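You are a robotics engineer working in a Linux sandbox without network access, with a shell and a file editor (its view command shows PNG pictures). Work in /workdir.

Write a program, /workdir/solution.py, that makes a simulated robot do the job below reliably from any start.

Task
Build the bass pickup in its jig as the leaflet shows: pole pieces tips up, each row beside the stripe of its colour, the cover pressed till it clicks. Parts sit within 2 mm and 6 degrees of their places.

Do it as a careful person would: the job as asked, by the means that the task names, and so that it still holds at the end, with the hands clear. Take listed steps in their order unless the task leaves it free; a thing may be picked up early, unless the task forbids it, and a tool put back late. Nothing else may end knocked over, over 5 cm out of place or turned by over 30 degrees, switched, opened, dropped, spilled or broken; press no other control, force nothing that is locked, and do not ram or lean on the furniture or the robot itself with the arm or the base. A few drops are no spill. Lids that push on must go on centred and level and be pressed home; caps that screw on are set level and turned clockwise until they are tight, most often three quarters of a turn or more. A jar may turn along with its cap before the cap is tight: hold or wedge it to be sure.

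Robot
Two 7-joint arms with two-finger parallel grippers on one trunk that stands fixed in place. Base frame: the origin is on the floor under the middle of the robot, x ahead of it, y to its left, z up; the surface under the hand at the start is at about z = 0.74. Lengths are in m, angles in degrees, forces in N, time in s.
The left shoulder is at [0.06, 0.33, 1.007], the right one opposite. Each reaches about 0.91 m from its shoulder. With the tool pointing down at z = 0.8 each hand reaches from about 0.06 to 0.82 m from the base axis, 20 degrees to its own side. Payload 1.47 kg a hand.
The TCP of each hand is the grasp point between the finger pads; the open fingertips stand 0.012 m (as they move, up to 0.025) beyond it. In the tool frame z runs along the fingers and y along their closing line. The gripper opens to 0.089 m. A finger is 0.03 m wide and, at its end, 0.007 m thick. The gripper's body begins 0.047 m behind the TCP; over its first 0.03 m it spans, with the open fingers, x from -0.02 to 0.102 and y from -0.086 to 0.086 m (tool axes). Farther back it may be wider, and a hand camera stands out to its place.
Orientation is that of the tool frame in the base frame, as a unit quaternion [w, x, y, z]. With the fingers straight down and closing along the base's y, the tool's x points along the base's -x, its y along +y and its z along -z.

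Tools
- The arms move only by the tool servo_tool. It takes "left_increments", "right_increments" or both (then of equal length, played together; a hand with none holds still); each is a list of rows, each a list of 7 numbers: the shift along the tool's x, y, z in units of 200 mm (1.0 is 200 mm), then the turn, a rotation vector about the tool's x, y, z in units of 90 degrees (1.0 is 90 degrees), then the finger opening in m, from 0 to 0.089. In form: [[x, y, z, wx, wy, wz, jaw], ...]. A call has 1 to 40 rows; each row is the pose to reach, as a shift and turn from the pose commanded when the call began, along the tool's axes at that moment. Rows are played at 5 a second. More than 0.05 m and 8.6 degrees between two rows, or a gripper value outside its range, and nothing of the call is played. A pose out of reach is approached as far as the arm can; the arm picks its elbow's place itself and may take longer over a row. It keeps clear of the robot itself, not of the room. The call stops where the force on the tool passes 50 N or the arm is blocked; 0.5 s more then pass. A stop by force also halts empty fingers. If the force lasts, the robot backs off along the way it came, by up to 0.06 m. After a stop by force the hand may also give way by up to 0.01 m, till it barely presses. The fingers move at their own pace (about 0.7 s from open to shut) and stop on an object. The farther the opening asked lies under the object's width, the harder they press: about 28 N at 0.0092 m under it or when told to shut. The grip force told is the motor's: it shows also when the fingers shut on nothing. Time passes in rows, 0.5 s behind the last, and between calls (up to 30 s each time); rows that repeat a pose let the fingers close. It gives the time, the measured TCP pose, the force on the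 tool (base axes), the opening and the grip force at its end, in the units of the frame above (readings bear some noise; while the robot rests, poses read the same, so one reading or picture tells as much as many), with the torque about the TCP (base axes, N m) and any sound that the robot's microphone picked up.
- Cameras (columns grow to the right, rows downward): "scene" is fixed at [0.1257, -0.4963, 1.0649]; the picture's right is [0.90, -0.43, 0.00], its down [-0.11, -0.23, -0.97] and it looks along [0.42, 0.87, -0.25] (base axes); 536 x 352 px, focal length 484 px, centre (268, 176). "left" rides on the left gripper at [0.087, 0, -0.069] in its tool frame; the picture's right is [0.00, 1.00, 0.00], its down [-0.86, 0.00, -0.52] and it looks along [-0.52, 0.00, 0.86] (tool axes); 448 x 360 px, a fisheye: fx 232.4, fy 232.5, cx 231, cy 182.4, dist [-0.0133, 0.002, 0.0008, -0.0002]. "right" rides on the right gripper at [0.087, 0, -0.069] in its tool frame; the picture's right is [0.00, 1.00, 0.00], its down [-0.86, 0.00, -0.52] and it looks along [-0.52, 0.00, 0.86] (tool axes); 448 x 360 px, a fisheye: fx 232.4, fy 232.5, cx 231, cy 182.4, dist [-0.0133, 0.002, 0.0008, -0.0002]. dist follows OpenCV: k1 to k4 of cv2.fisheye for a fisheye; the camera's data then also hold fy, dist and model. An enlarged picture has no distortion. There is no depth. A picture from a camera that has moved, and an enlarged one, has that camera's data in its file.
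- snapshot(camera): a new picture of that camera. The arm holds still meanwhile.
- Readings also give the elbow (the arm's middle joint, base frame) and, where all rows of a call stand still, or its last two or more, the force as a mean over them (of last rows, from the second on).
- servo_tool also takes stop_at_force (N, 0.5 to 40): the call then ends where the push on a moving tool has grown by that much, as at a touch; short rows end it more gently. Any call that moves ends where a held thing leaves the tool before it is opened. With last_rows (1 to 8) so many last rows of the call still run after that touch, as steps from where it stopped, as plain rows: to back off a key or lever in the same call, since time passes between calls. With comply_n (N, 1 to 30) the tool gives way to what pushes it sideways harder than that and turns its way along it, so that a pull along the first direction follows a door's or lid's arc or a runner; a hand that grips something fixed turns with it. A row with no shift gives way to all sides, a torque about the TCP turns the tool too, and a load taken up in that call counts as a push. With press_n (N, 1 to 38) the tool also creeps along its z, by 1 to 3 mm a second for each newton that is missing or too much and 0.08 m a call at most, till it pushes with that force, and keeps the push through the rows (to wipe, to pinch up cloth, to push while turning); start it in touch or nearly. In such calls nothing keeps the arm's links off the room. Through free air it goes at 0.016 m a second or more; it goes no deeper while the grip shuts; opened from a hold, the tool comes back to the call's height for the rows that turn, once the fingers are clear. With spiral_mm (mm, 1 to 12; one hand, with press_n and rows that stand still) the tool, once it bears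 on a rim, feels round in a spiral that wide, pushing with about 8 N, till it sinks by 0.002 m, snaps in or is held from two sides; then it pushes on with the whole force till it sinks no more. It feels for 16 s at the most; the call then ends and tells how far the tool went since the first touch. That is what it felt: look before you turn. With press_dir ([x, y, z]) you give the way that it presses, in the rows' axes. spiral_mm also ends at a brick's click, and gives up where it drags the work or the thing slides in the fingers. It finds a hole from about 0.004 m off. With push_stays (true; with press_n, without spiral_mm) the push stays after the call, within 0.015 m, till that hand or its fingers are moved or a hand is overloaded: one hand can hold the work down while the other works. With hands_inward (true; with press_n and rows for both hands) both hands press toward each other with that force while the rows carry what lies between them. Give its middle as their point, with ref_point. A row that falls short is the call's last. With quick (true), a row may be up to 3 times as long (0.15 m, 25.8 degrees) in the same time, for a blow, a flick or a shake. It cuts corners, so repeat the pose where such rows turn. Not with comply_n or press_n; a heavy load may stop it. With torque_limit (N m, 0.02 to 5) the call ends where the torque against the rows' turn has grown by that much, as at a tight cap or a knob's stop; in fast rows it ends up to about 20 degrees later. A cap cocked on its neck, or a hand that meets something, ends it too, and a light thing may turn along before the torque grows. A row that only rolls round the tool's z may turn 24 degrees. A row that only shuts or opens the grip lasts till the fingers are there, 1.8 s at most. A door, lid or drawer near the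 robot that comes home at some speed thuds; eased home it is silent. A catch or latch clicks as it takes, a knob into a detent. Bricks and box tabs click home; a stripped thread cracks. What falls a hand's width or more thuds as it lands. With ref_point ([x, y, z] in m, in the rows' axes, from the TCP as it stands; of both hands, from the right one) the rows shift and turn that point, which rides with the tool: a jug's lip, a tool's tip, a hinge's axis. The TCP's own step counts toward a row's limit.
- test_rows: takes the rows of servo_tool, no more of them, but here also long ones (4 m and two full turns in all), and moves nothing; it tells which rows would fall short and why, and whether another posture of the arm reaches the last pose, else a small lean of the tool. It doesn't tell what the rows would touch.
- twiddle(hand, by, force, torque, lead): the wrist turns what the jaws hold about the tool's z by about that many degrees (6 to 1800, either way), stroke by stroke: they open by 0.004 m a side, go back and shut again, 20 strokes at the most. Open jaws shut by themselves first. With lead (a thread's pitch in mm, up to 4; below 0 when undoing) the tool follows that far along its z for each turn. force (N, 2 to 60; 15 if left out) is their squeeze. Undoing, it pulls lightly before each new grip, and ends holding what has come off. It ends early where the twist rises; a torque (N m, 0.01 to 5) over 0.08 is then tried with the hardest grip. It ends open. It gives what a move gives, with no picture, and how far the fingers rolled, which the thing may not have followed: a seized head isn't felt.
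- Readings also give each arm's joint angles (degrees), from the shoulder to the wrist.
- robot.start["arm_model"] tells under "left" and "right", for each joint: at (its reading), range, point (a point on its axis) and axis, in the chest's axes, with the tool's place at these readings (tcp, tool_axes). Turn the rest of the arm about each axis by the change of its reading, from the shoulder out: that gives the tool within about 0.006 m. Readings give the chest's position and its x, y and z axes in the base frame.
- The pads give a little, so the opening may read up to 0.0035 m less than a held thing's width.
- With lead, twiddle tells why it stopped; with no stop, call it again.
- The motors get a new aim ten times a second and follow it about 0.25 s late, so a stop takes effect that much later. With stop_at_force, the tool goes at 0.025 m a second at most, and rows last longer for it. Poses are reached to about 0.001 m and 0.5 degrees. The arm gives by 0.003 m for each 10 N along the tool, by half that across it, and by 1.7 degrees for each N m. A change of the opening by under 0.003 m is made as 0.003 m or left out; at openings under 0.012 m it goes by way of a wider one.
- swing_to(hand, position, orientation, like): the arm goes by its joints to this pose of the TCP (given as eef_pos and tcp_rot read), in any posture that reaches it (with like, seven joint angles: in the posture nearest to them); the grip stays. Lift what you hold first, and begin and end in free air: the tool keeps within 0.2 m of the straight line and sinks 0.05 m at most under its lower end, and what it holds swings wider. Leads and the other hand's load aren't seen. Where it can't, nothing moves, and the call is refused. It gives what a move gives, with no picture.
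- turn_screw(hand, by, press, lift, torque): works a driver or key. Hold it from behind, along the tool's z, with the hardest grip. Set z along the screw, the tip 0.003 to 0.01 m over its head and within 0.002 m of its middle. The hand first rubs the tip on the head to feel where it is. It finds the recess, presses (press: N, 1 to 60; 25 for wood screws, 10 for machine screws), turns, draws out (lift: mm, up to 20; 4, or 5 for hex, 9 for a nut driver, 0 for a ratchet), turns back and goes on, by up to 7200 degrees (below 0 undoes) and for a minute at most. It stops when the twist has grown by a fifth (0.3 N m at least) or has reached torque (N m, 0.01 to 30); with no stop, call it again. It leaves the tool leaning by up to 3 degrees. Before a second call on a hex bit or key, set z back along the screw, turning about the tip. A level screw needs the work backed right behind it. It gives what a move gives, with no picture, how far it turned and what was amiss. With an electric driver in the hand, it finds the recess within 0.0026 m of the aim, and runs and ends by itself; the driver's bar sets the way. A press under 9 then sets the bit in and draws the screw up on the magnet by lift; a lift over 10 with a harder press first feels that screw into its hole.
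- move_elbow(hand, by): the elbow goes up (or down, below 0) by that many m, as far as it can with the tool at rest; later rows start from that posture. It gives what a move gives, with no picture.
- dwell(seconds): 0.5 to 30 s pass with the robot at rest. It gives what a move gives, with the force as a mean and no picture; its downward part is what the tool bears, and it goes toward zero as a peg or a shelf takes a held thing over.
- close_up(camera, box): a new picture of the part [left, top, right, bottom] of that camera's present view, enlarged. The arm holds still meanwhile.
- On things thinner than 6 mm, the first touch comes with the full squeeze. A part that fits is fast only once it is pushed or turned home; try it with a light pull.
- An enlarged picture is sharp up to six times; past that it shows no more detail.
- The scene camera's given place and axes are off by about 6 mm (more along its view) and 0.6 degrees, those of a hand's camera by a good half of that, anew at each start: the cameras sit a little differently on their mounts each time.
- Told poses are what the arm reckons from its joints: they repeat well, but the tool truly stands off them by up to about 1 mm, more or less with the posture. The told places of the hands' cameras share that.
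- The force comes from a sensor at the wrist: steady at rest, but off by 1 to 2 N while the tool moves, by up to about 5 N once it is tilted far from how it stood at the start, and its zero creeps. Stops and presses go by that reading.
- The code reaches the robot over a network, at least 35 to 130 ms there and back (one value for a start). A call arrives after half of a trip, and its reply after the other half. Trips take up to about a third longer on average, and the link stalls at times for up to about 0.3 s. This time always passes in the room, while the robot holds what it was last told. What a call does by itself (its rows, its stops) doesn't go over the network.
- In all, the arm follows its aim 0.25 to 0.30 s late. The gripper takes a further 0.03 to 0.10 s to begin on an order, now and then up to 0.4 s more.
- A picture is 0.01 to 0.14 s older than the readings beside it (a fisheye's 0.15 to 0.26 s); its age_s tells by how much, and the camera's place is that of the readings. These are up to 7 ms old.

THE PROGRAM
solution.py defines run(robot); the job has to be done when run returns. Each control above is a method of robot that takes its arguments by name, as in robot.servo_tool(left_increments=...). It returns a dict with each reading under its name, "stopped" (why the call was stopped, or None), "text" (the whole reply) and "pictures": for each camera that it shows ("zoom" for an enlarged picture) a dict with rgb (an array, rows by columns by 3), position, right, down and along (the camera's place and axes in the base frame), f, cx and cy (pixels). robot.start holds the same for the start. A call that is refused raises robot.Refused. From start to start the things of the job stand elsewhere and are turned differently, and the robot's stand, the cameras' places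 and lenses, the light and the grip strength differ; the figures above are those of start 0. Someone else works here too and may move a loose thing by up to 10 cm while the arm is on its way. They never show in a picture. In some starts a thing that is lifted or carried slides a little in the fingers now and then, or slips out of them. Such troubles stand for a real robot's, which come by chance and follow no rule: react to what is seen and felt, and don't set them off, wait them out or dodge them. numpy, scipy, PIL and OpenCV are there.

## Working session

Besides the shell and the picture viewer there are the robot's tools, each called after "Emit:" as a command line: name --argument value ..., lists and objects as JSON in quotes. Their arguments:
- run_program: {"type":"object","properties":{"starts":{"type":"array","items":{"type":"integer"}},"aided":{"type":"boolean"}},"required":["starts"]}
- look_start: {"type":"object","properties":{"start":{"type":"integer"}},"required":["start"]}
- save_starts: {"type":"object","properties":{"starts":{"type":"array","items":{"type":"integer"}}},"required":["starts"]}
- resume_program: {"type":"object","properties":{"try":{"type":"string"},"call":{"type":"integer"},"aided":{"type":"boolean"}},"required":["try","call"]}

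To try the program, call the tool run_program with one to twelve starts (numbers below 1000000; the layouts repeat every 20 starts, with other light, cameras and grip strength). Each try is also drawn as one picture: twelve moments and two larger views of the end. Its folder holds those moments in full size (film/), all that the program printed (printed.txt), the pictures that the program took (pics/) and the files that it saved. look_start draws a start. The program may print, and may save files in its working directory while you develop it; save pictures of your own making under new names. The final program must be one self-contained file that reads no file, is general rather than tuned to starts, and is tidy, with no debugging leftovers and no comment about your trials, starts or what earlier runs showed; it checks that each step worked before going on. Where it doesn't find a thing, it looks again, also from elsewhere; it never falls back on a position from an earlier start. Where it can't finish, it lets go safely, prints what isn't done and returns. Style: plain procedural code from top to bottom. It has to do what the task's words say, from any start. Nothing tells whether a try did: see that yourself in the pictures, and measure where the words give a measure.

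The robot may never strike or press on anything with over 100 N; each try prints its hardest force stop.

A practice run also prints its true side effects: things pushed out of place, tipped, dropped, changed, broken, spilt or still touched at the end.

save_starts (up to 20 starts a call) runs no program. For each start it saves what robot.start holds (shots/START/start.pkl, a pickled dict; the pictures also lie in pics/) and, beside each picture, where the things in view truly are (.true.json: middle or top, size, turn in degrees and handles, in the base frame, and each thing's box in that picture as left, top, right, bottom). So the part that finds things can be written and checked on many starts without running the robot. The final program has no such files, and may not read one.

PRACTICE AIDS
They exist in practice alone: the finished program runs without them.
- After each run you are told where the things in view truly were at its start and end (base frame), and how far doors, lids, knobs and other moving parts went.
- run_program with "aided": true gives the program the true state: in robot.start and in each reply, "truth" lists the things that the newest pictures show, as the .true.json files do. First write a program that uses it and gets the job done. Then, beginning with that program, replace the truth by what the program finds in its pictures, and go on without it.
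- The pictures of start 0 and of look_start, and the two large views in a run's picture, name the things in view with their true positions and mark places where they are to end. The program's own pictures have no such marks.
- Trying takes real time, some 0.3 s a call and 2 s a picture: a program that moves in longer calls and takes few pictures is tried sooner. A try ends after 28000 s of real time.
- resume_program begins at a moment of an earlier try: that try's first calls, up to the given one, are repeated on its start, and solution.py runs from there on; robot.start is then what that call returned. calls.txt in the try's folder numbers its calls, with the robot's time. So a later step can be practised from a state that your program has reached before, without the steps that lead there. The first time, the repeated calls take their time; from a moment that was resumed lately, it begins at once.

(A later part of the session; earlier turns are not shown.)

View /workdir/tmp/m.png

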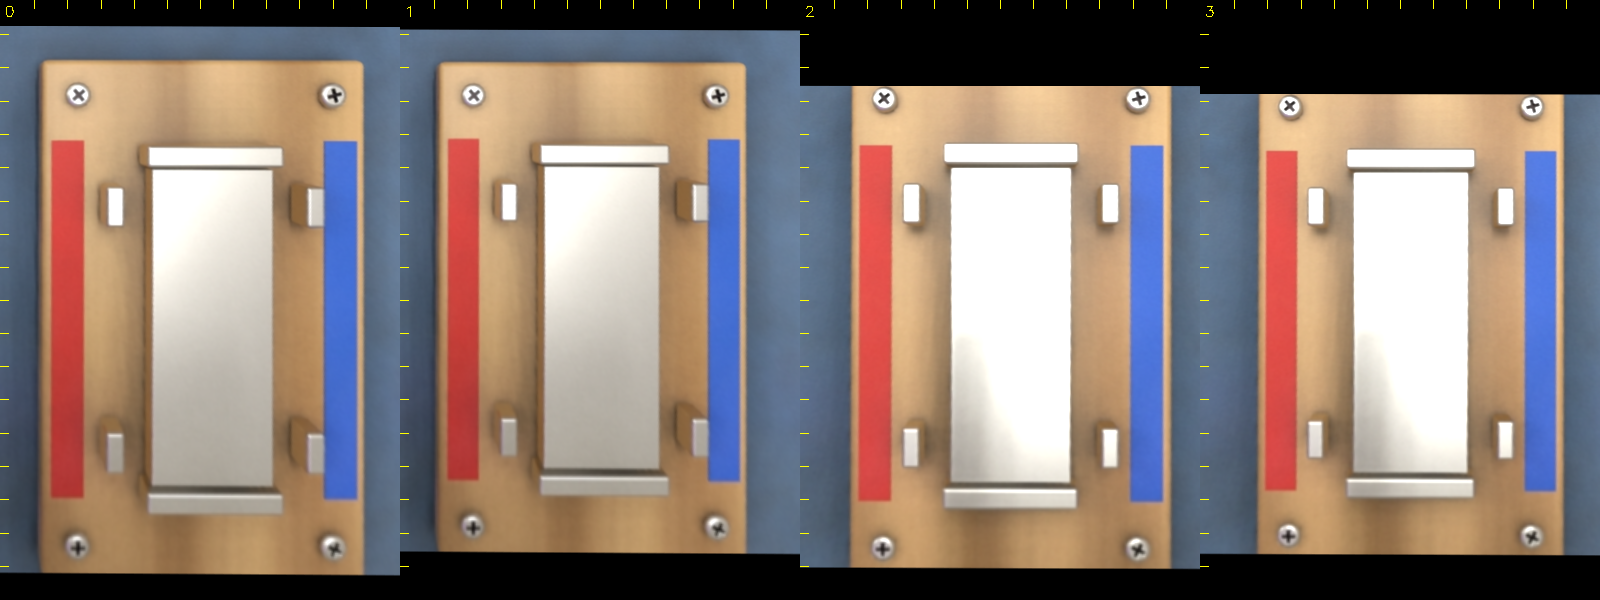

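```bash
cd /workdir && wc -l src/*.py && cat src/p1.py
```

```text
   60 src/dbg.py
  743 src/p1.py
  214 src/p2.py
  345 src/p3.py
   11 src/t1.py
   29 src/t2.py
   24 src/t3.py
   14 src/t4.py
   18 src/t5.py
   10 src/t6.py
    1 src/v.py
 1469 total
"""Build the bass pickup in its jig: base plate, two coils, red poles, blue poles, cover.

Lengths are in metres and angles in degrees. A stance of a hand is
(x, y, z, yaw, pitch); a frame is a 4 x 4 matrix; a part's frame lies in the
middle of its top face, with x along its length.
"""
from itertools import product

import cv2
import numpy as np
from scipy.ndimage import gaussian_filter1d, map_coordinates
from scipy.optimize import least_squares
from scipy.spatial.transform import Rotation

# Sizes of the parts: length, width, height.
SIZE = {
    "plate": (0.094, 0.052, 0.003),
    "coil": (0.088, 0.0226, 0.014),
    "red": (0.0095, 0.0095, 0.0175),
    "blue": (0.0095, 0.0095, 0.0175),
    "cover": (0.093, 0.0515, 0.016),
}
POLES = ("red", "blue")
HOLES = (-0.0285, -0.0095, 0.0095, 0.0285)  # along a coil
ROW = {"red": -0.0118, "blue": 0.0118}  # across the jig
CAP, BEVEL = 0.005, 0.0007  # the coloured end of a pole, and the bevel of its edges
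FLANGE = 0.0013  # the dark top of a coil
BOARD = 0.0124  # the jig's stripes above the table
BED = 0.007  # the jig's bed above its stripes
CORK = 0.012  # the block under the base plate
SOCKET = 0.0055  # the floor of the magnet block's holes above the table
GRIP = {"plate": 0.006, "coil": 0.0045, "red": 0.007, "blue": 0.007, "cover": 0.009}  # fingertips under the top
LEAFLET = (0.27, 22.0)  # its height, and how far it leans back

SIDE = {"left": 1, "right": -1}  # the left hand does the work: the jig is on its side, and beyond it is a wall
LEFT, UP = np.eye(3)[1:]
MAP_LOW, MAP_SHAPE, CELL = np.array([0.1, -0.5]), (430, 630), 0.002
TABLE_BLUE = np.array([80.0, 96.0, 117.0])
TINT = {"red": np.array([1.0, -1.0, 0.0]), "blue": np.array([-0.5, -0.5, 1.0])}

state = {}


class Failed(Exception):
    """A step could not be done."""


class Dropped(Exception):
    """The part is not between the fingers any more."""


# ---------------------------------------------------------------- geometry

def frame(position=(0, 0, 0), yaw=0.0, pitch=0.0):
    (cy, cp), (sy, sp) = np.cos(np.radians([yaw, pitch])), np.sin(np.radians([yaw, pitch]))
    x, y, z = position
    return np.array([[cy * cp, -sy, cy * sp, x], [sy * cp, cy, sy * sp, y], [-sp, 0, cp, z], [0, 0, 0, 1]])


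def nudge(step):
    """The frame of a shift (m) and a turn (rotation vector, rad)."""
    f = np.eye(4)
    f[:3, 3], f[:3, :3] = step[:3], cv2.Rodrigues(np.array(step[3:6], float))[0]
    return f


def apply(f, points):
    return np.asarray(points) @ f[:3, :3].T + f[:3, 3]


def between(a, b):
    """Frame b as seen from frame a."""
    return np.linalg.inv(a) @ b


def heading(f):
    return float(np.degrees(np.arctan2(f[1, 0], f[0, 0])))


def wrap(angle, period=360.0):
    return (angle + period / 2) % period - period / 2


def tool_frame(stance):
    return frame(stance[:3], stance[3]) @ frame(pitch=180 + stance[4])


def fingertip(opening):
    """How far the fingertips stand beyond the TCP: the fingers swing on links."""
    return np.sqrt(0.055 ** 2 - (opening / 2 - 0.00895) ** 2) - 0.03


def gripper_boxes(opening):
    """The hand as boxes (low corner, high corner) in the tool frame; the camera's box is the last."""
    pad, tip, boxes = opening / 2, fingertip(opening), []
    for half, outer, back, front in ((0.016, pad + 0.0073, -0.03, tip), (0.009, pad + 0.015, -0.03, tip - 0.007),
                                     (0.015, pad + 0.024, -0.08, tip - 0.036),
                                     (0.015, 0.058 + 0.35 * opening, -0.09, -0.04)):
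        boxes += [((-half, pad, back), (half, outer, front)), ((-half, -outer, back), (half, -pad, front))]
    return np.array(boxes + [((-0.027, -0.052, -0.12), (0.027, 0.052, -0.046)),
                             ((-0.046, -0.054, -0.3), (0.046, 0.054, -0.12)),
                             ((-0.056, -0.025, -0.125), (-0.027, 0.025, -0.084)),
                             ((0.06, -0.016, -0.13), (0.113, 0.016, -0.066))])


def grid(half_length, half_width, spacing):
    """Points that fill a rectangle."""
    u, v = np.meshgrid(*(np.linspace(-h, h, int(2 * h / spacing) + 2) for h in (half_length, half_width)))
    return np.stack([u.ravel(), v.ravel(), np.zeros(u.size)], axis=1)


def corners(kind):
    length, width, height = SIZE[kind]
    return np.array(list(product((-length / 2, length / 2), (-width / 2, width / 2), (-height, 0))))


# ------------------------------------------------------------------ motion

def reading(name):
    return state["reply"][f"{state['hand']}_{name}"]


def tool():
    """The measured frame of the TCP."""
    w, x, y, z = reading("tcp_rot")
    f = frame(reading("eef_pos"))
    f[:3, :3] = Rotation.from_quat([x, y, z, w]).as_matrix()
    return f


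def stance_of(f, near_yaw):
    yaw = np.degrees(np.arctan2(-f[0, 1], f[1, 1]))
    ahead = frame(yaw=yaw)[:3, 0]
    pitch = np.degrees(np.arctan2(-f[:3, 2] @ ahead, -f[2, 2]))
    return np.array([*f[:3, 3], near_yaw + wrap(yaw - near_yaw), pitch])


def bearing(point):
    d = np.asarray(point[:2]) - state["shoulder"][:2]
    return float(np.degrees(np.arctan2(d[1], d[0])))


def wrist_roll(stance):
    """How far the hand is turned against the arm; the two arms mirror each other."""
    return SIDE[state["hand"]] * (stance[3] - bearing(stance))


def yaw_of_roll(point, roll):
    return bearing(point) + SIDE[state["hand"]] * roll


def wrist_yaw(point, yaw):
    """That winding of a yaw which lies in the wrist's range at the point."""
    middle = yaw_of_roll(point, 195)
    return middle + wrap(yaw - middle)


def in_reach(stance):
    """Whether the wrist's middle is near enough to the shoulder, and its roll clear of the stop."""
    axis = tool_frame(stance)[:3, 2]
    d = stance[:3] - 0.247 * axis - state["shoulder"]
    span = np.hypot(d @ axis, np.linalg.norm(d - (d @ axis) * axis) - 0.076)
    return 0.17 < span < 0.625 and 30 < wrist_roll(stance) < 360


def arm_at(angles):
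    """The tool's frame at these joint angles, the elbow's lean inward, and the arm's gap to the wall."""
    arm, f, housings, axes = state["arm"], state["chest"], [], []
    for point, axis, turn in zip(arm["point"], arm["axis"], np.radians(angles - arm["at"])):
        step = nudge([0, 0, 0, *axis * turn])
        step[:3, 3] = point - step[:3, :3] @ point
        f = f @ step
        housings.append(apply(f, point + 0.06 * axis))
        axes.append(f[:3, :3] @ axis)
    gap = state["wall"] - max(housings[3][1] + 0.085, housings[5][1] + 0.055)
    return f @ state["flange"], np.degrees(np.arcsin(SIDE[state["hand"]] * axes[3][2])), gap


def posture(stance):
    """Joint angles for the stance, leaning away from the wall as far as needed; None if there are none."""
    goal, turn = tool_frame(stance), SIDE[state["hand"]] * bearing(stance)
    low, high = state["arm"]["range"].T + [[8], [-8]]

    def errors(angles):
        f, lean, gap = arm_at(angles)
        return np.array([*(f - goal)[:3].ravel() * 10, *0.01 * (angles - np.clip(angles, low, high)),
                         0.0002 * (lean - 15), 0.002 * max(lean - 45, 0), max(0.03 - gap, 0)])

    guess = np.array([70 - turn, 25, -70, 120, 10, 50, wrist_roll(stance) - 190])
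    angles = least_squares(errors, guess, method="lm", x_scale=10, max_nfev=400).x
    f, _, gap = arm_at(angles)
    within = abs(angles - np.clip(angles, low, high)).max() < 2
    return angles if within and abs(f - goal).max() < 0.002 and gap > 0.008 else None


def use(hand):
    """From now on the motions are this hand's."""
    arm = {name: np.array(value) for name, value in state["robot"].start["arm_model"][hand].items()}
    state.update(hand=hand, arm=arm, flange=frame(arm["tcp"]), shoulder=apply(state["chest"], arm["point"][0]))
    state["flange"][:3, :3] = arm["tool_axes"].T
    state.update(command=tool(), stance=stance_of(tool(), yaw_of_roll(tool()[:3, 3], 195)), samples=np.ones(3),
                 jaw=min(reading("opening"), 0.089))


def set_up(robot):
    state.clear()
    state.update(robot=robot, reply=robot.start, chest=frame(robot.start["chest position"]), table=0.74,
                 held=None, pad_middle=0.0, clicked=False, swaying=False, correction=np.eye(4),
                 things=[], built=[], leaflet=None, tall=np.zeros((0, 3)), lens=robot.start["pictures"]["left"],
                 map={name: np.zeros(MAP_SHAPE, bool) for name in ("table", "wood", "white")})
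    state["chest"][:3, :3] = np.array(robot.start["chest axes"]).T
    use("left")
    state["wall"] = state["shoulder"][1] + 0.16  # till it is seen, it is taken to be close by
    state["mount"] = between(tool(), told_camera(state["lens"]))


def check_grip():
    if state["held"] and abs(reading("opening") - state["width"] + 0.001) > 0.004:
        dbg('LOST', state['held'][0], reading('opening'), tool()[:3, 3])
        raise Dropped


def play(stances, **options):
    """One servo call through the stances. Returns whether it was stopped.

    Each move settles a little off at random, so the commanded pose is tracked
    as a running mean instead of being read from the last reply.
    """
    start, goal = state["command"], tool_frame(stances[-1])
    rows = []
    for stance in stances:
        step = between(start, tool_frame(stance))
        turn = Rotation.from_matrix(step[:3, :3]).as_rotvec(degrees=True)
        rows.append([float(v) for v in (*step[:3, 3] / 0.2, *turn / 90, state["jaw"])])
    reply = state["reply"] = state["robot"].servo_tool(**{f"{state['hand']}_increments": rows}, **options)
    now, state["stance"] = tool(), np.array(stances[-1], float)
    state["clicked"] |= any(word in str(reply.get("heard")) for word in ("snap", "click"))
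    state["swaying"] = False
    state["wall"] -= 0.008 * ("blocked" in str(reply["stopped"]))
    if options and reply["stopped"]:
        goal[2, 3] = state["stance"][2] = now[2, 3]
        state["samples"][2] = 1
    miss = now[:3, 3] - goal[:3, 3]
    twist = Rotation.from_matrix(now[:3, :3] @ goal[:3, :3].T).as_rotvec()
    if np.linalg.norm(miss) > 0.003 or np.linalg.norm(twist) > 0.03:
        goal = now
        state.update(stance=stance_of(now, stances[-1][3]), samples=np.ones(3))
    elif not options and np.linalg.norm(goal[:3, 3] - start[:3, 3]) > 0.003:
        state["samples"] = np.minimum(state["samples"] + 1, 8)
        goal[:3, 3] += miss / state["samples"]
        goal[:3, :3] = Rotation.from_rotvec(twist / state["samples"][0]).as_matrix() @ goal[:3, :3]
    state["command"] = goal
    check_grip()
    return bool(reply["stopped"])


def move(*stops, pace=0.035, settle=2, **options):
    """Go through the stops in straight lines. Returns whether the hand arrived."""
    stances, last = [], state["stance"]
    for stop in stops:
        d = np.asarray(stop, float) - last
        count = int(np.ceil(max(np.linalg.norm(d[:3]) / pace, np.hypot(d[3], d[4]) / 7.5, 1e-6)))
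        stances += [last + d * k / count for k in range(1, count + 1)]
        last = stances[-1]
    while stances:
        batch, stances = stances[:18], stances[18:]
        if play(batch + batch[-1:] * (0 if stances else settle), **options):
            return False
    return bool(np.linalg.norm(tool()[:3, 3] - last[:3]) < 0.003)


def at_height(stance, z):
    return np.array([stance[0], stance[1], z, stance[3], stance[4]])


def raised(stance, by):
    return at_height(stance, stance[2] + by)


def set_jaw(opening):
    opening = float(np.clip(opening, 0, 0.089))
    if abs(opening - state["jaw"]) > 0.001:
        state["jaw"] = opening
        play([state["stance"]] * 2)


def feel_down(z, force=4.0):
    """Sink to height z. Returns whether something was touched on the way."""
    return not move(at_height(state["stance"], z), pace=0.004, settle=1, stop_at_force=force)


def extent(f, opening, direction):
    """How far the hand at the frame, with what it holds, reaches in the direction."""
    reach = (gripper_boxes(opening) * (direction @ f[:3, :3])).max(axis=1).sum(axis=1).max() + direction @ f[:3, 3]
    if state["held"]:
        kind, grip = state["held"]
        reach = max(reach, (apply(f @ grip, corners(kind)) @ direction).max())
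    return reach


def clearance(f, opening, points):
    """The least gap between the hand at the frame and the wall or the points; below 0 where they overlap."""
    local, gap = apply(np.linalg.inv(f), points), min(state["wall"] - extent(f, opening, LEFT), 0.05)
    for low, high in gripper_boxes(opening):
        outside = np.maximum(low - local, local - high)
        outside = outside[outside.max(axis=1, initial=-1) < gap]
        gap = (np.linalg.norm(np.maximum(outside, 0), axis=1) + np.minimum(outside.max(axis=1), 0)).min(initial=gap)
    return float(gap)


def path_is_free(first, last):
    """Whether the joints can go straight between two postures, clear of the room and high over the table."""
    gaps = []
    for angles in np.linspace(first, last, 30):
        f, _, gap = arm_at(angles)
        gaps.append([gap, clearance(f, state["jaw"], state["tall"]),
                     -extent(f, state["jaw"], -UP) - state["table"] - 0.038])
    return bool((np.min(gaps, axis=0) > np.min([gaps[0], gaps[-1], [0.015] * 3], axis=0) - 0.004).all())


def swing(stance, angles):
    """Go to the stance by the joints. Returns whether the hand arrived."""
    goal = tool_frame(stance)
    x, y, z, w = Rotation.from_matrix(goal[:3, :3]).as_quat().tolist()
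    try:
        state["reply"] = state["robot"].swing_to(hand=state["hand"], position=[float(v) for v in stance[:3]],
                                                 orientation=[w, x, y, z], like=angles.tolist())
    except state["robot"].Refused:
        return False
    state["swaying"] = True
    dbg(*off_plan(angles)) if off_plan(angles) else None
    stopped = str(state["reply"]["stopped"] or "")
    arrived = not stopped and np.linalg.norm(tool()[:3, 3] - stance[:3]) < 0.003
    if arrived:
        state.update(command=goal, stance=np.array(stance, float), samples=np.full(3, 3.0))
    else:
        state.update(command=tool(), stance=stance_of(tool(), stance[3]), samples=np.ones(3))
    check_grip()
    if "blocked" in stopped or "force" in stopped:
        state["wall"] -= 0.008
        move(state["stance"] + (-0.02, -0.03, 0.02, 0, 0), settle=0)
    return arrived


def hub(stance):
    """A stance in the free air before the shoulder, with the wrist rolled as at the given one."""
    place = state["shoulder"] + (0.37, -0.15 * SIDE[state["hand"]], 0)
    return np.array([*place[:2], max(stance[2], state["table"] + 0.12),
                     yaw_of_roll(place, np.clip(wrist_roll(stance), 45, 340)), 0])


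def plan(route):
    """A posture for each stance of the route, with a free path to it; None if there is none."""
    postures = [np.array(reading("joint angles"))]
< truncated lines 368-487 >
..."])
    eye, local = apply(to_tool, view["camera"][:3, 3]), apply(to_tool, points)
    for low, high in gripper_boxes(view["opening"])[:-1]:
        seen &= ~crosses(eye, local, low - margin, high + margin)
    if state["leaflet"]:
        face, half = state["leaflet"]
        to_face = np.linalg.inv(face)
        seen &= ~crosses(apply(to_face, view["camera"][:3, 3]), apply(to_face, points), -half, half)
    if view["held"] and behind_held:
        kind, grip = view["held"]
        to_part = np.linalg.inv(grip)
        half = np.array(SIZE[kind]) * (0.5, 0.5, 1) + margin
        seen &= ~crosses(apply(to_part, eye), apply(to_part, local), -half, half * (1, 1, 0) + margin)
    return seen


def plan_view(view, low, high, z, cell):
    """The picture laid out on the level z: points, colours and what is in sight; index [x, y]."""
    x, y = np.meshgrid(np.arange(low[0], high[0], cell), np.arange(low[1], high[1], cell), indexing="ij")
    points = np.stack([x, y, np.full_like(x, z)], axis=-1)
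    pixels = project(view, points.reshape(-1, 3)).reshape(*x.shape, 2).astype(np.float32)
    rgb = cv2.remap(cv2.GaussianBlur(view["rgb"], (0, 0), 0.7), pixels[..., 0], pixels[..., 1], cv2.INTER_LINEAR)
    coarse = points[1::3, 1::3]
    seen = in_sight(view, coarse.reshape(-1, 3), 0.004).reshape(coarse.shape[:2]).astype(np.uint8)
    seen = cv2.erode(cv2.resize(seen, x.shape[::-1], interpolation=cv2.INTER_NEAREST), np.ones((3, 3)))
    return points, rgb, seen > 0


def colours(rgb):
    """Masks of the materials, by hue and lightness as against the table."""
    r, g, b = np.moveaxis(np.log((np.maximum(rgb, 0) + 4) / (TABLE_BLUE + 4)), -1, 0)
    warm, cool = r - g, b - g
    red = (warm > 0.75) & (cool > -0.42) & (r > 0.1)
    brass = (cool + 0.66 + 0.8 * np.maximum(warm - 0.36, 0) < 0) & (warm > 0.2) & (g > -0.45)
    grey = (warm > 0.02) & (warm < 0.34) & (cool > -0.5) & (cool < -0.04)
    return {
        "table": (abs(warm) < 0.11) & (abs(cool) < 0.1) & (g > -0.8) & (g < 0.5),
        "wood": (warm > 0.34) & (cool < -0.35) & (g > -0.1) & ~brass & ~red,
        "white": grey & (g > 0.4),
        "steel": grey & (g > 0.1),
        "red": red,
        "blue": (cool > 0.2) & (cool - warm > 0.38),
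        "plate": brass,
        "cover": grey & (g > 0.1),
        "coil": (g < 0.12) & (warm - cool > 0.17) & (r < 0.45) & ~red,
    }


def blobs(mask, points, cell):
    """The patches of a mask, each as its mask, middle, length, width and heading."""
    count, labels, stats, _ = cv2.connectedComponentsWithStats(mask.astype(np.uint8))
    for label in range(1, count):
        if stats[label, cv2.CC_STAT_AREA] * cell ** 2 < 2e-5:
            continue
        patch = labels == label
        middle, (length, width), angle = cv2.minAreaRect((points[patch][:, :2] * 1000).astype(np.float32))
        if length < width:
            length, width, angle = width, length, angle + 90
        yield patch, np.array(middle) / 1000, length / 1000 + cell, width / 1000 + cell, angle


# ------------------------------------------------------------ edge fitting

def ring(half_length, half_width, radius, spacing, middle=(0, 0), top=0.0, skirt=0.0, inward=False):
    """Rows of point, normal and skirt along a rounded rectangle.

    Where the side faces the camera, the edge that shows lies lower by the skirt.
    """
    a, b, rows = half_length - radius, half_width - radius, []
    for quarter, (sx, sy) in enumerate(((1, 1), (-1, 1), (-1, -1), (1, -1))):
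        count = int(np.ceil(radius * np.pi / 2 / spacing))
        for angle in (quarter + (np.arange(count) + 0.5) / max(count, 1)) * np.pi / 2:
            c, s = np.cos(angle), np.sin(angle)
            rows.append((sx * a + radius * c, sy * b + radius * s, c, s))
    for side in (-1, 1):
        rows += [(u, side * half_width, 0, side) for u in np.linspace(-a, a, int(2 * a / spacing) + 2)[1:-1]]
        rows += [(side * half_length, v, side, 0) for v in np.linspace(-b, b, int(2 * b / spacing) + 2)[1:-1]]
    sign = -1 if inward else 1
    return np.array([(u + middle[0], v + middle[1], top, sign * c, sign * s, 0, skirt) for u, v, c, s in rows])


def hole(u, v, radius, skirt):
    return ring(radius, radius, radius, 0.0014, (u, v), skirt=skirt, inward=True)


def outlines(kind, is_held=False):
    """The edges of a part in its frame, with the tint (if any) that marks their inner side."""
    if kind == "jig":
        return [(ring(0.055, 0.005, 0, 0.002, (0, side * 0.042)), TINT[colour])
                for colour, side in (("red", -1), ("blue", 1))]
    if kind == "hole":
        return [(ring(0.0052, 0.0052, 0.0052, 0.0005, skirt=FLANGE, inward=True), None)]
    a, b, height = SIZE[kind][0] / 2, SIZE[kind][1] / 2, SIZE[kind][2]
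    if kind in POLES and is_held:
        rims = [ring(a, a, a, 0.0005, top=-depth) for depth in (CAP, height - BEVEL)]
        return [(rims[0][rims[0][:, 3] < -0.5], TINT[kind]), (rims[1][rims[1][:, 3] < -0.5], None),
                (ring(a - BEVEL, a - BEVEL, a - BEVEL, 0.0005), None)]
    if kind in POLES:
        return [(ring(a, a, a, 0.0005, top=-BEVEL, skirt=CAP - BEVEL), TINT[kind])]
    if kind == "plate":
        return [(ring(a, b, 0.0045, 0.0015, top=-0.0003, skirt=height - 0.0006), np.array([0.0, 1.0, -1.0]))]
    if kind == "coil":
        rings = [ring(a, b, b, 0.002, skirt=FLANGE)] + [hole(u, 0, 0.0052, FLANGE) for u in HOLES]
        return [(np.vstack(rings + [hole(u, 0, 0.0024, FLANGE) for u in (-0.019, 0.019)]), None)]
    rings = [ring(a, b, 0.0045, 0.003, top=-0.0003, skirt=height - 0.0003)]
    return [(np.vstack(rings + [hole(u, v, 0.0054, 0) for u in HOLES for v in ROW.values()]), None)]


def edge_points(view, rows, f, is_held):
    """The visible ones of the edge rows: part-frame points, pixels, pixel normals, pixels a metre."""
    local, normals = rows[:, :3].copy(), rows[:, 3:6] @ f[:3, :3].T
    facing = ((view["camera"][:3, 3] - apply(f, local)) * normals).sum(1) > 0
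    local[:, 2] -= rows[:, 6] * facing
    points = apply(f, local)
    pixels = project(view, points)
    tangent = project(view, points + 1e-4 * np.cross(normals, f[:3, 2])) - pixels
    across = tangent[:, ::-1] * (1, -1) / np.linalg.norm(tangent, axis=1, keepdims=True)
    scale = ((project(view, points + 1e-4 * normals) - pixels) * across).sum(1) / 1e-4
    across *= np.sign(scale)[:, None]
    seen = in_sight(view, points, 0.0003 if is_held else 0.0015, not is_held)
    if is_held:  # beyond the fingers the edges are seen too flatly
        seen &= (points - view["tool"][:3, 3]) @ view["tool"][:3, 0] > -0.016
    return local[seen], pixels[seen], across[seen], abs(scale[seen])


def find_edges(view, kind, f, span, is_held=False):
    """Look up to span to both sides of each model edge for the edge in the picture."""
    found, sought = [], 0
    for rows, tint in outlines(kind, is_held):
        local, pixels, across, scale = edge_points(view, rows, f, is_held)
        if len(local) == 0:
            continue
        sought += len(local)
        half = max(span * np.median(scale), 1.5)
        steps = np.arange(-half - 3, half + 3, 0.33)
        along = across[:, ::-1] * (1, -1)
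        profile = 0
        for shift in (-1.5, 0, 1.5):
            at = pixels[:, None] + steps[None, :, None] * across[:, None] + shift * along[:, None]
            profile += np.stack([map_coordinates(view["rgb"][..., k], [at[..., 1], at[..., 0]], order=1,
                                                 mode="nearest") for k in range(3)], axis=-1) / 3
        slope = gaussian_filter1d(profile, 3, axis=1, order=1, mode="nearest") / 0.33
        strength = np.linalg.norm(slope, axis=-1) if tint is None else -slope @ tint
        peak = (strength[:, 1:-1] >= strength[:, :-2]) & (strength[:, 1:-1] > strength[:, 2:])
        merit = strength[:, 1:-1] * peak * (abs(steps[1:-1]) <= half) * (1 - 0.5 * (steps[1:-1] / half) ** 2)
        best, index = merit.argmax(1) + 1, np.arange(len(local))
        before, at_peak, after = (strength[index, best + k] for k in (-1, 0, 1))
        offset = steps[best] + 0.165 * (before - after) / np.minimum(before - 2 * at_peak + after, -1e-6)
        good = merit.max(1) > 1.5
        found.append(np.hstack([local, pixels + offset[:, None] * across, across, scale[:, None]])[good])
    return (np.vstack(found) if found else np.zeros((0, 8))), sought


def misfit(view, edges, f):
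    """How far the model's edges lie outside those found, in metres."""
    return ((project(view, apply(f, edges[:, :3])) - edges[:, 3:5]) * edges[:, 5:7]).sum(1) / edges[:, 7]


def coarse_fit(view, kind, f, reach, turn, axes=(0, 1, 5), is_held=False):
    """Try shifts along two of the part's axes and turns about one, and keep the strongest edges."""
    steps = [np.linspace(-reach, reach, 17)] * 2 + [np.radians(np.linspace(-turn, turn, 9 if turn else 1))]
    steps = np.stack(np.meshgrid(*steps, indexing="ij"), axis=-1).reshape(-1, 3)
    score = np.zeros(len(steps))
    for rows, tint in outlines(kind, is_held):
        local, pixels, across, scale = edge_points(view, rows, f, is_held)
        if len(local) == 0:
            continue
        image = cv2.GaussianBlur(view["rgb"], (0, 0), max(0.8, np.median(scale) * reach / 12))
        slope_y, slope_x = np.gradient(image, axis=(0, 1))
        rates = np.stack([project(view, apply(f @ nudge(1e-4 * np.eye(6)[k]), local)) - pixels
                          for k in axes]) / 1e-4
        at = np.rint(pixels + np.tensordot(steps, rates, 1)).astype(int)
        u, v = at[..., 0].clip(0, image.shape[1] - 1), at[..., 1].clip(0, image.shape[0] - 1)
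        slope = slope_x[v, u] * across[:, :1] + slope_y[v, u] * across[:, 1:]
        strength = np.linalg.norm(slope, axis=-1) if tint is None else np.maximum(-slope @ tint, 0)
        score += np.sqrt(strength).sum(1)
    return f @ nudge(steps[score.argmax()] @ np.eye(6)[list(axes)])


def fit(views, kind, f, rise=1e-5, lean=0.01, is_held=False, spans=(0.0012, 0.0006, 0.0004)):
    """Fit a part's frame to its edges; rise and lean tell how unsure its height and level are.

    Returns the frame and the share of the visible edges that were found in place.
    """
    doubt = np.array([0.005, 0.005, rise, *np.radians([lean, lean, 0.01 if kind in (*POLES, "hole") else 5]), 0.00015])
    step, share = np.zeros(7), 0.0
    for span in spans:
        found = [find_edges(view, kind, f @ nudge(step), span, is_held) for view in views]
        if sum(len(edges) for edges, _ in found) < 15:
            return f, 0.0

        def misfits(s):
            return np.concatenate([misfit(view, edges, f @ nudge(s)) + s[6] for view, (edges, _) in zip(views, found)])

        for _ in range(5):
            errors = misfits(step)
            rates = np.stack([misfits(step + 1e-5 * unit) - errors for unit in np.eye(7)], axis=1) / 1e-5
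            weights = 1 / (1 + (errors / (span / 3)) ** 2) ** 2 / 0.0003 ** 2
            step -= np.linalg.solve(rates.T @ (rates * weights[:, None]) + np.diag(doubt ** -2),
                                    rates.T @ (errors * weights) + step / doubt ** 2)
        near = np.maximum(0.0003, 0.8 / np.concatenate([edges[:, 7] for edges, _ in found]))
        share = (abs(misfits(step)) < near).sum() / sum(sought for _, sought in found)
    return f @ nudge(step), float(share)


# ------------------------------------------------------ the jig and the cameras

def spot_jig(view):
    """A red and a blue stripe side by side: the jig's frame has the blue one at +y."""
    z, cell = state["table"] + BOARD, 0.0015
    points, rgb, seen = plan_view(view, (0.1, -0.5), (0.95, 0.8), z, cell)
    masks = colours(rgb)
    stripes = {colour: [blob[1:] for blob in blobs(masks[colour] & seen, points, cell)
                        if 0.095 < blob[2] < 0.125 and blob[3] < 0.02] for colour in POLES}
    for red, _, _, red_angle in stripes["red"]:
        for blue, _, _, blue_angle in stripes["blue"]:
            across = np.degrees(np.arctan2(*(blue - red)[::-1]))
            if abs(np.linalg.norm(blue - red) - 0.084) < 0.007 and abs(wrap(red_angle - blue_angle, 180)) < 6 \
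                    and abs(wrap(across - 90 - red_angle, 180)) < 10:
                return frame([*(red + blue) / 2, z], across - 90 + wrap(red_angle - across + 90, 180))
    return None


def stance_facing(point, yaw, height, back, pitch=0.0):
    """A stance with the TCP that high over the point and that far from it, away from the camera."""
    position = np.asarray(point) + apply(frame(yaw=yaw), [back, 0, height])
    return np.array([*position, wrist_yaw(position, yaw), pitch])


def find_jig():
    for x, y in ((0.52, 0.22), (0.6, 0.15), (0.42, 0.15), (0.6, 0.33), (0.42, 0.33), (0.52, -0.05)):
        if travel(stance_facing((x - 0.04, y, state["table"]), 90, 0.27, -0.03)):
            jig = spot_jig(look(frame([x, y, state["table"]]), 0.19, 0.17))
            if jig is not None:
                return jig
    raise Failed("the jig was not found")


def calibrate(jig):
    """Find how the camera sits on its mount, and the jig's frame, from views of the stripes."""
    state["wall"], guesses = max(state["wall"], jig[1, 3] + 0.3), []
    for yaw, height, back, aside in ((270, 0.1, 0.04, 0), (180, 0.12, 0.05, 0), (90, 0.13, 0.02, -0.07),
                                     (90, 0.13, 0.07, 0), (90, 0.11, 0, 0.04), (90, 0.06, 0.03, 0)):
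        if not travel(stance_facing(jig[:3, 3] + (aside, 0, 0), yaw, height, back)):
            continue
        view = look(jig, 0.072, 0.062)
        guess, share = fit([view], "jig", coarse_fit(view, "jig", jig, 0.016, 4), rise=0.01, lean=1,
                           spans=(0.007, 0.005, 0.003, 0.0015, 0.0006))
        if share > 0.8:
            guesses.append((view, find_edges(view, "jig", guess, 0.0006)[0], 1 if yaw == 90 else 0.25))
    if len(guesses) < 4:
        raise Failed("the jig's stripes could not be measured")

    def placed(s):
        return jig @ nudge([*s[6:9], 0, 0, s[9]])

    def misfits(s, level):
        errors = [weight * (misfit(dict(view, camera=view["told"] @ nudge(s)), edges, placed(s)) + s[10])
                  for view, edges, weight in guesses]
        felt = [] if level is None else np.full(200, placed(s)[2, 3] - level)
        return np.concatenate(errors + [s[:3] * 0.15, s[3:6] * 0.06, felt]) * 1000

    s = least_squares(misfits, np.zeros(11), x_scale=0.001, args=(None,)).x
    level = placed(s)[2, 3] + press(placed(s) @ frame([0, 0, BED]), give=0.012)
    dbg('calib z', placed(s)[2, 3] * 1000, 'felt', level * 1000)
    s = least_squares(misfits, s, x_scale=0.001, args=(level,)).x
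    if np.median(abs(misfits(s, level))) > 0.4:
        raise Failed("the views of the jig do not agree")
    state.update(correction=nudge(s), jig=placed(s), table=level - BOARD)
    dbg('jig', state['jig'][:3, 3] * 1000, round(heading(state['jig']), 2), 'corr', s[:3] * 1000, np.degrees(s[3:6]), 'med', np.median(abs(misfits(s, level))).round(3), len(guesses))
```

```bash
cd /workdir && cat src/p2.py
```

```text
# ------------------------------------------------------ what is on the table

def map_points(mask, z):
    cells = np.argwhere(mask)
    return np.column_stack([MAP_LOW + CELL * cells, np.full(len(cells), z)])


def chart(view, middle, half):
    """Enter in the map where the view shows bare table, wood and white paper."""
    first, last = (np.clip(((middle[:2] + h - MAP_LOW) / CELL).astype(int), 0, MAP_SHAPE) for h in (-half, half))
    for name, height in (("table", 0), ("white", 0), ("wood", BOARD)):
        _, rgb, seen = plan_view(view, MAP_LOW + first * CELL, MAP_LOW + (last - 0.5) * CELL,
                                 state["table"] + height, CELL)
        state["map"][name][first[0]:last[0], first[1]:last[1]][seen] = colours(rgb)[name][seen]


def tidied(mask, operation, size):
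    return cv2.morphologyEx(mask.astype(np.uint8), operation, np.ones((size, size))) > 0


def chart_room():
    """The tall things, from the map: the wall along the table's left edge, and the leaning leaflet."""
    bare = tidied(state["map"]["table"], cv2.MORPH_OPEN, 5)
    edge = int(np.percentile([np.flatnonzero(row)[-1] for row in bare if row.any()], 75))
    state["wall"] = MAP_LOW[1] + CELL * (edge + 2)
    white = tidied(state["map"]["white"][:, :edge - 5], cv2.MORPH_CLOSE, 5)
    _, labels, stats, _ = cv2.connectedComponentsWithStats(white.astype(np.uint8))
    areas = stats[1:, cv2.CC_STAT_AREA] * CELL ** 2
    if len(areas) == 0 or areas.max() < 0.015:
        return
    paper = labels == areas.argmax() + 1
    front = map_points(paper & (paper.cumsum(axis=0) == 1), state["table"])
    on_line, base = np.zeros(len(front), bool), None
    for yaw in range(-35, 36):
        depth = front @ frame(yaw=yaw)[:3, 0]
        votes = abs(depth[:, None] - depth) < 0.003
        if votes.sum(1).max() > on_line.sum():
            on_line = votes[votes.sum(1).argmax()]
            base = frame(front[on_line].mean(0), yaw)
    ends = np.sort(apply(np.linalg.inv(base), front[on_line])[:, 1])[[0, -1]]
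    half = np.array([LEAFLET[0] / 2, (ends[1] - ends[0]) / 2 + 0.012, 0.004])
    face = base @ frame([-0.004, ends.mean(), 0], pitch=LEAFLET[1] - 90) @ frame([half[0], 0, 0])
    state["leaflet"] = face, half
    state["tall"] = apply(face, grid(half[0], half[1], 0.007))


def on_jig(point):
    return bool((abs(apply(np.linalg.inv(state["jig"]), point)[:2]) < (0.06, 0.05)).all())


def lies(f):
    return f[2, 2] < 0.7


def lying_frame(middle, yaw):
    """The frame of a pole that lies on the table with its coloured end toward the yaw."""
    return frame([*middle[:2], state["table"] + SIZE["red"][0] / 2], yaw, 90) @ frame([0, 0, SIZE["red"][2] / 2])


def fit_lying(view, kind, cap):
    """Lay a pole so that its end and its body cover the most of their colours. Returns frame and share."""
    radius, length = SIZE[kind][0] / 2, SIZE[kind][2]
    turn, depth = (a.ravel() for a in np.meshgrid(np.arange(0, 6.2, np.pi / 10), np.arange(0.0005, length, 0.001)))
    normals = np.column_stack([np.cos(turn), np.sin(turn), 0 * turn])
    skin, end = normals * radius - np.outer(depth, [0, 0, 1]), grid(0.0033, 0.0033, 0.0009)
    skin, normals = np.vstack([skin, end]), np.vstack([normals * 1.5, np.tile([0, 0, 1.1], (len(end), 1))])
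    masks = colours(cv2.GaussianBlur(view["rgb"], (0, 0), 0.8))
    cap_seen, steel_seen = (cv2.GaussianBlur(masks[name].astype(np.float32), (0, 0), 1.5) for name in (kind, "steel"))

    def share(pose):
        f = lying_frame(pose[:2] - 0.006 * frame(yaw=pose[2])[:2, 0], pose[2])
        to_eye = view["camera"][:3, 3] - f[:3, 3]
        weights = np.maximum(normals @ f[:3, :3].T @ to_eye, 0)
        at = project(view, apply(f, skin)).T[::-1]
        hits = np.where(skin[:, 2] > -CAP, *(map_coordinates(m, at, order=1) for m in (cap_seen, steel_seen)))
        return hits @ weights / weights.sum(), f

    eye = view["camera"][:3, 3]
    cap = eye + (cap - eye) * (eye[2] - state["table"] - 0.007) / (eye[2] - cap[2])
    pose = max((np.array([*cap[:2], yaw]) for yaw in range(0, 360, 10)), key=lambda p: share(p)[0])
    for step in (1, 1, 0.5, 0.5, 0.25):
        steps = [np.array(s) * step - (0.001 * step, 0.001 * step, 6 * step) for s in
                 np.array(list(np.ndindex(3, 3, 3))) * (0.001, 0.001, 6)]
        pose = max((pose + s for s in steps), key=lambda p: share(p)[0])
    return share(pose)[::-1]


def spot_poles(view, middle, half):
    found, cell = [], 0.0007
    points, rgb, seen = plan_view(view, middle[:2] - half, middle[:2] + half, state["table"] + 0.016, cell)
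    masks, eye = colours(rgb), view["camera"][:3, 3]
    for kind in POLES:
        for patch, centre, length, width, _ in blobs(masks[kind] & seen, points, cell):
            cap = np.array([*centre, state["table"] + 0.016])
            if length > 0.018 or width < 0.004 or on_jig(cap) or not seen[tidied(patch, cv2.MORPH_DILATE, 5)].all():
                continue
            distance = np.linalg.norm(points[..., :2] - centre, axis=-1)
            if (masks["table"] | masks["wood"])[(distance > 0.009) & (distance < 0.02)].mean() < 0.4:
                continue
            in_block = masks["wood"][(distance > 0.009) & (distance < 0.013)].mean() > 0.6
            top = state["table"] + SIZE[kind][2] + SOCKET * in_block
            f = frame(eye + (cap - eye) * (eye[2] - top) / (eye[2] - cap[2]))
            f, share = fit([view], kind, coarse_fit(view, kind, f, 0.004, 0), spans=(0.001, 0.0006))
            if share < 0.9:
                f, share = max((f, share), fit_lying(view, kind, cap), key=lambda result: result[1])
            if share > 0.3:
                found.append(dict(kind=kind, frame=f, share=share))
    return found


def spot_slabs(view, middle, half):
    found, cell = [], 0.0012
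    for kind, stand in (("plate", CORK), ("coil", 0), ("cover", 0)):
        z = state["table"] + stand + SIZE[kind][2]
        points, rgb, seen = plan_view(view, middle[:2] - half, middle[:2] + half, z, cell)
        mask = tidied(colours(rgb)[kind] & seen, cv2.MORPH_OPEN, 3)
        for _, centre, length, width, angle in blobs(mask, points, cell):
            if not (-0.012 < length - SIZE[kind][0] < 0.02 and -0.008 < width - SIZE[kind][1] < 0.018) \
                    or on_jig([*centre, z]):
                continue
            eye, results = view["camera"][:3, 3], []
            for top in {z, z - stand}:
                f = frame(eye + ((*centre, z) - eye) * (eye[2] - top) / (eye[2] - z), angle)
                results.append(fit([view], kind, coarse_fit(view, kind, f, 0.008, 6), rise=0.001,
                                   spans=(0.0015, 0.001, 0.0006)))
            f, share = max(results, key=lambda result: result[1])
            if share > 0.55:
                found.append(dict(kind=kind, frame=f, share=share))
    return found


def wholly_seen(view, thing, middle, half):
    points = apply(thing["frame"], corners(thing["kind"]))
    return bool((abs(points - middle)[:, :2] < half - 0.004).all() and in_sight(view, points, 0.006).all())


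def take_stock(view, middle, half):
    """Bring the list of loose parts up to date with what the view shows around the middle."""
    def same(a, b):
        gap = np.linalg.norm(a["frame"][:2, 3] - b["frame"][:2, 3])
        return a["kind"] == b["kind"] and gap < (0.012 if a["kind"] in POLES else 0.02)

    found = spot_slabs(view, middle, half) + spot_poles(view, middle, half)
    for thing in state["things"]:
        if wholly_seen(view, thing, middle, half) and not lies(thing["frame"]) \
                and not any(same(thing, new) for new in found):
            f, share = fit([view], thing["kind"], coarse_fit(view, thing["kind"], thing["frame"], 0.004, 0))
            found += [dict(thing, frame=f, share=share)] * (share > 0.7)
    state["things"] = found + [thing for thing in state["things"] if not any(same(thing, new) for new in found)
                               and not wholly_seen(view, thing, middle, half)]
    return found


def survey(yaw=90):
    """Look over the whole table around the jig and list the loose parts."""
    x, y = state["jig"][:2, 3]
    tiles = []
    for aside in (0.27, 0.08, -0.11, -0.3):
        middle = np.array([x - 0.02, y + aside, state["table"]])
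        if travel(viewpoint(middle - (0.02, max(aside - 0.17, 0), 0), yaw, 0.24, 0.01)):
            tiles += [(look(frame(middle + (dx, 0, 0)), 0.17, 0.17), middle + (dx, 0, 0)) for dx in (-0.11, 0.11)]
    for view, middle in tiles:
        chart(view, middle, 0.2)
    if state["leaflet"] is None and tiles:
        chart_room()
    state["things"] = []
    for view, middle in tiles:
        state["things"] += [thing for thing in spot_slabs(view, middle, 0.19) + spot_poles(view, middle, 0.19)]
    things, state["things"] = sorted(state["things"], key=lambda thing: -thing["share"]), []
    for thing in things:
        if not any(np.linalg.norm(thing["frame"][:2, 3] - other["frame"][:2, 3]) < 0.014 for other in state["things"]):
            state["things"].append(thing)


# --------------------------------------------------------- keeping clear

def obstacles(point, but=None, radius=0.17):
    """Points on the tops of what stands near the point, and on the leaflet."""
    low = [map_points(tidied(state["map"]["wood"], cv2.MORPH_OPEN, 3), state["table"] + BOARD),
           apply(state["jig"] @ frame([0, 0, BED + 0.002]), grid(0.054, 0.032, 0.004))]
    for thing in state["things"] + state["built"]:
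        if thing is not but:
            length, width, height = SIZE[thing["kind"]]
            for depth in (0, height / 2, height):
                low.append(apply(thing["frame"], grid(length / 2, width / 2, 0.004) - (0, 0, depth)))
    low = np.vstack(low)
    return np.vstack([points[np.linalg.norm(points[:, :2] - point[:2], axis=1) < reach]
                      for points, reach in ((low, radius - 0.08), (state["tall"], radius))])


def handy_place():
    """Where the hand in use works best, within the left one's reach."""
    return state["jig"][:2, 3] - (0.04, 0 if state["hand"] == "left" else 0.17)


def free_stance(stance, gap=0.015):
    """The stance, drawn toward the middle of the work till it is in reach and clear of the tall things."""
    stance, middle = np.array(stance, float), handy_place() - (0.06, 0.02)
    for _ in range(40):
        stance[3] = yaw_of_roll(stance, np.clip(wrist_roll(stance), 40, 350))
        if in_reach(stance) and clearance(tool_frame(stance), state["jaw"], state["tall"]) > gap \
                and posture(stance) is not None:
            break
        stance[:2] += 0.006 * (middle - stance[:2]) / max(np.linalg.norm(middle - stance[:2]), 0.006)
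    return stance


def viewpoint(point, yaw, height=0.085, back=0.035):
    """A free stance to look at the point from; where it has to stand back, it is higher, to see past the fingers."""
    stance = free_stance(stance_facing(point, yaw, height, back))
    beyond = (point - stance[:3]) @ frame(yaw=stance[3])[:3, 0]
    return free_stance(raised(stance, max(beyond + 0.01, 0)))
```

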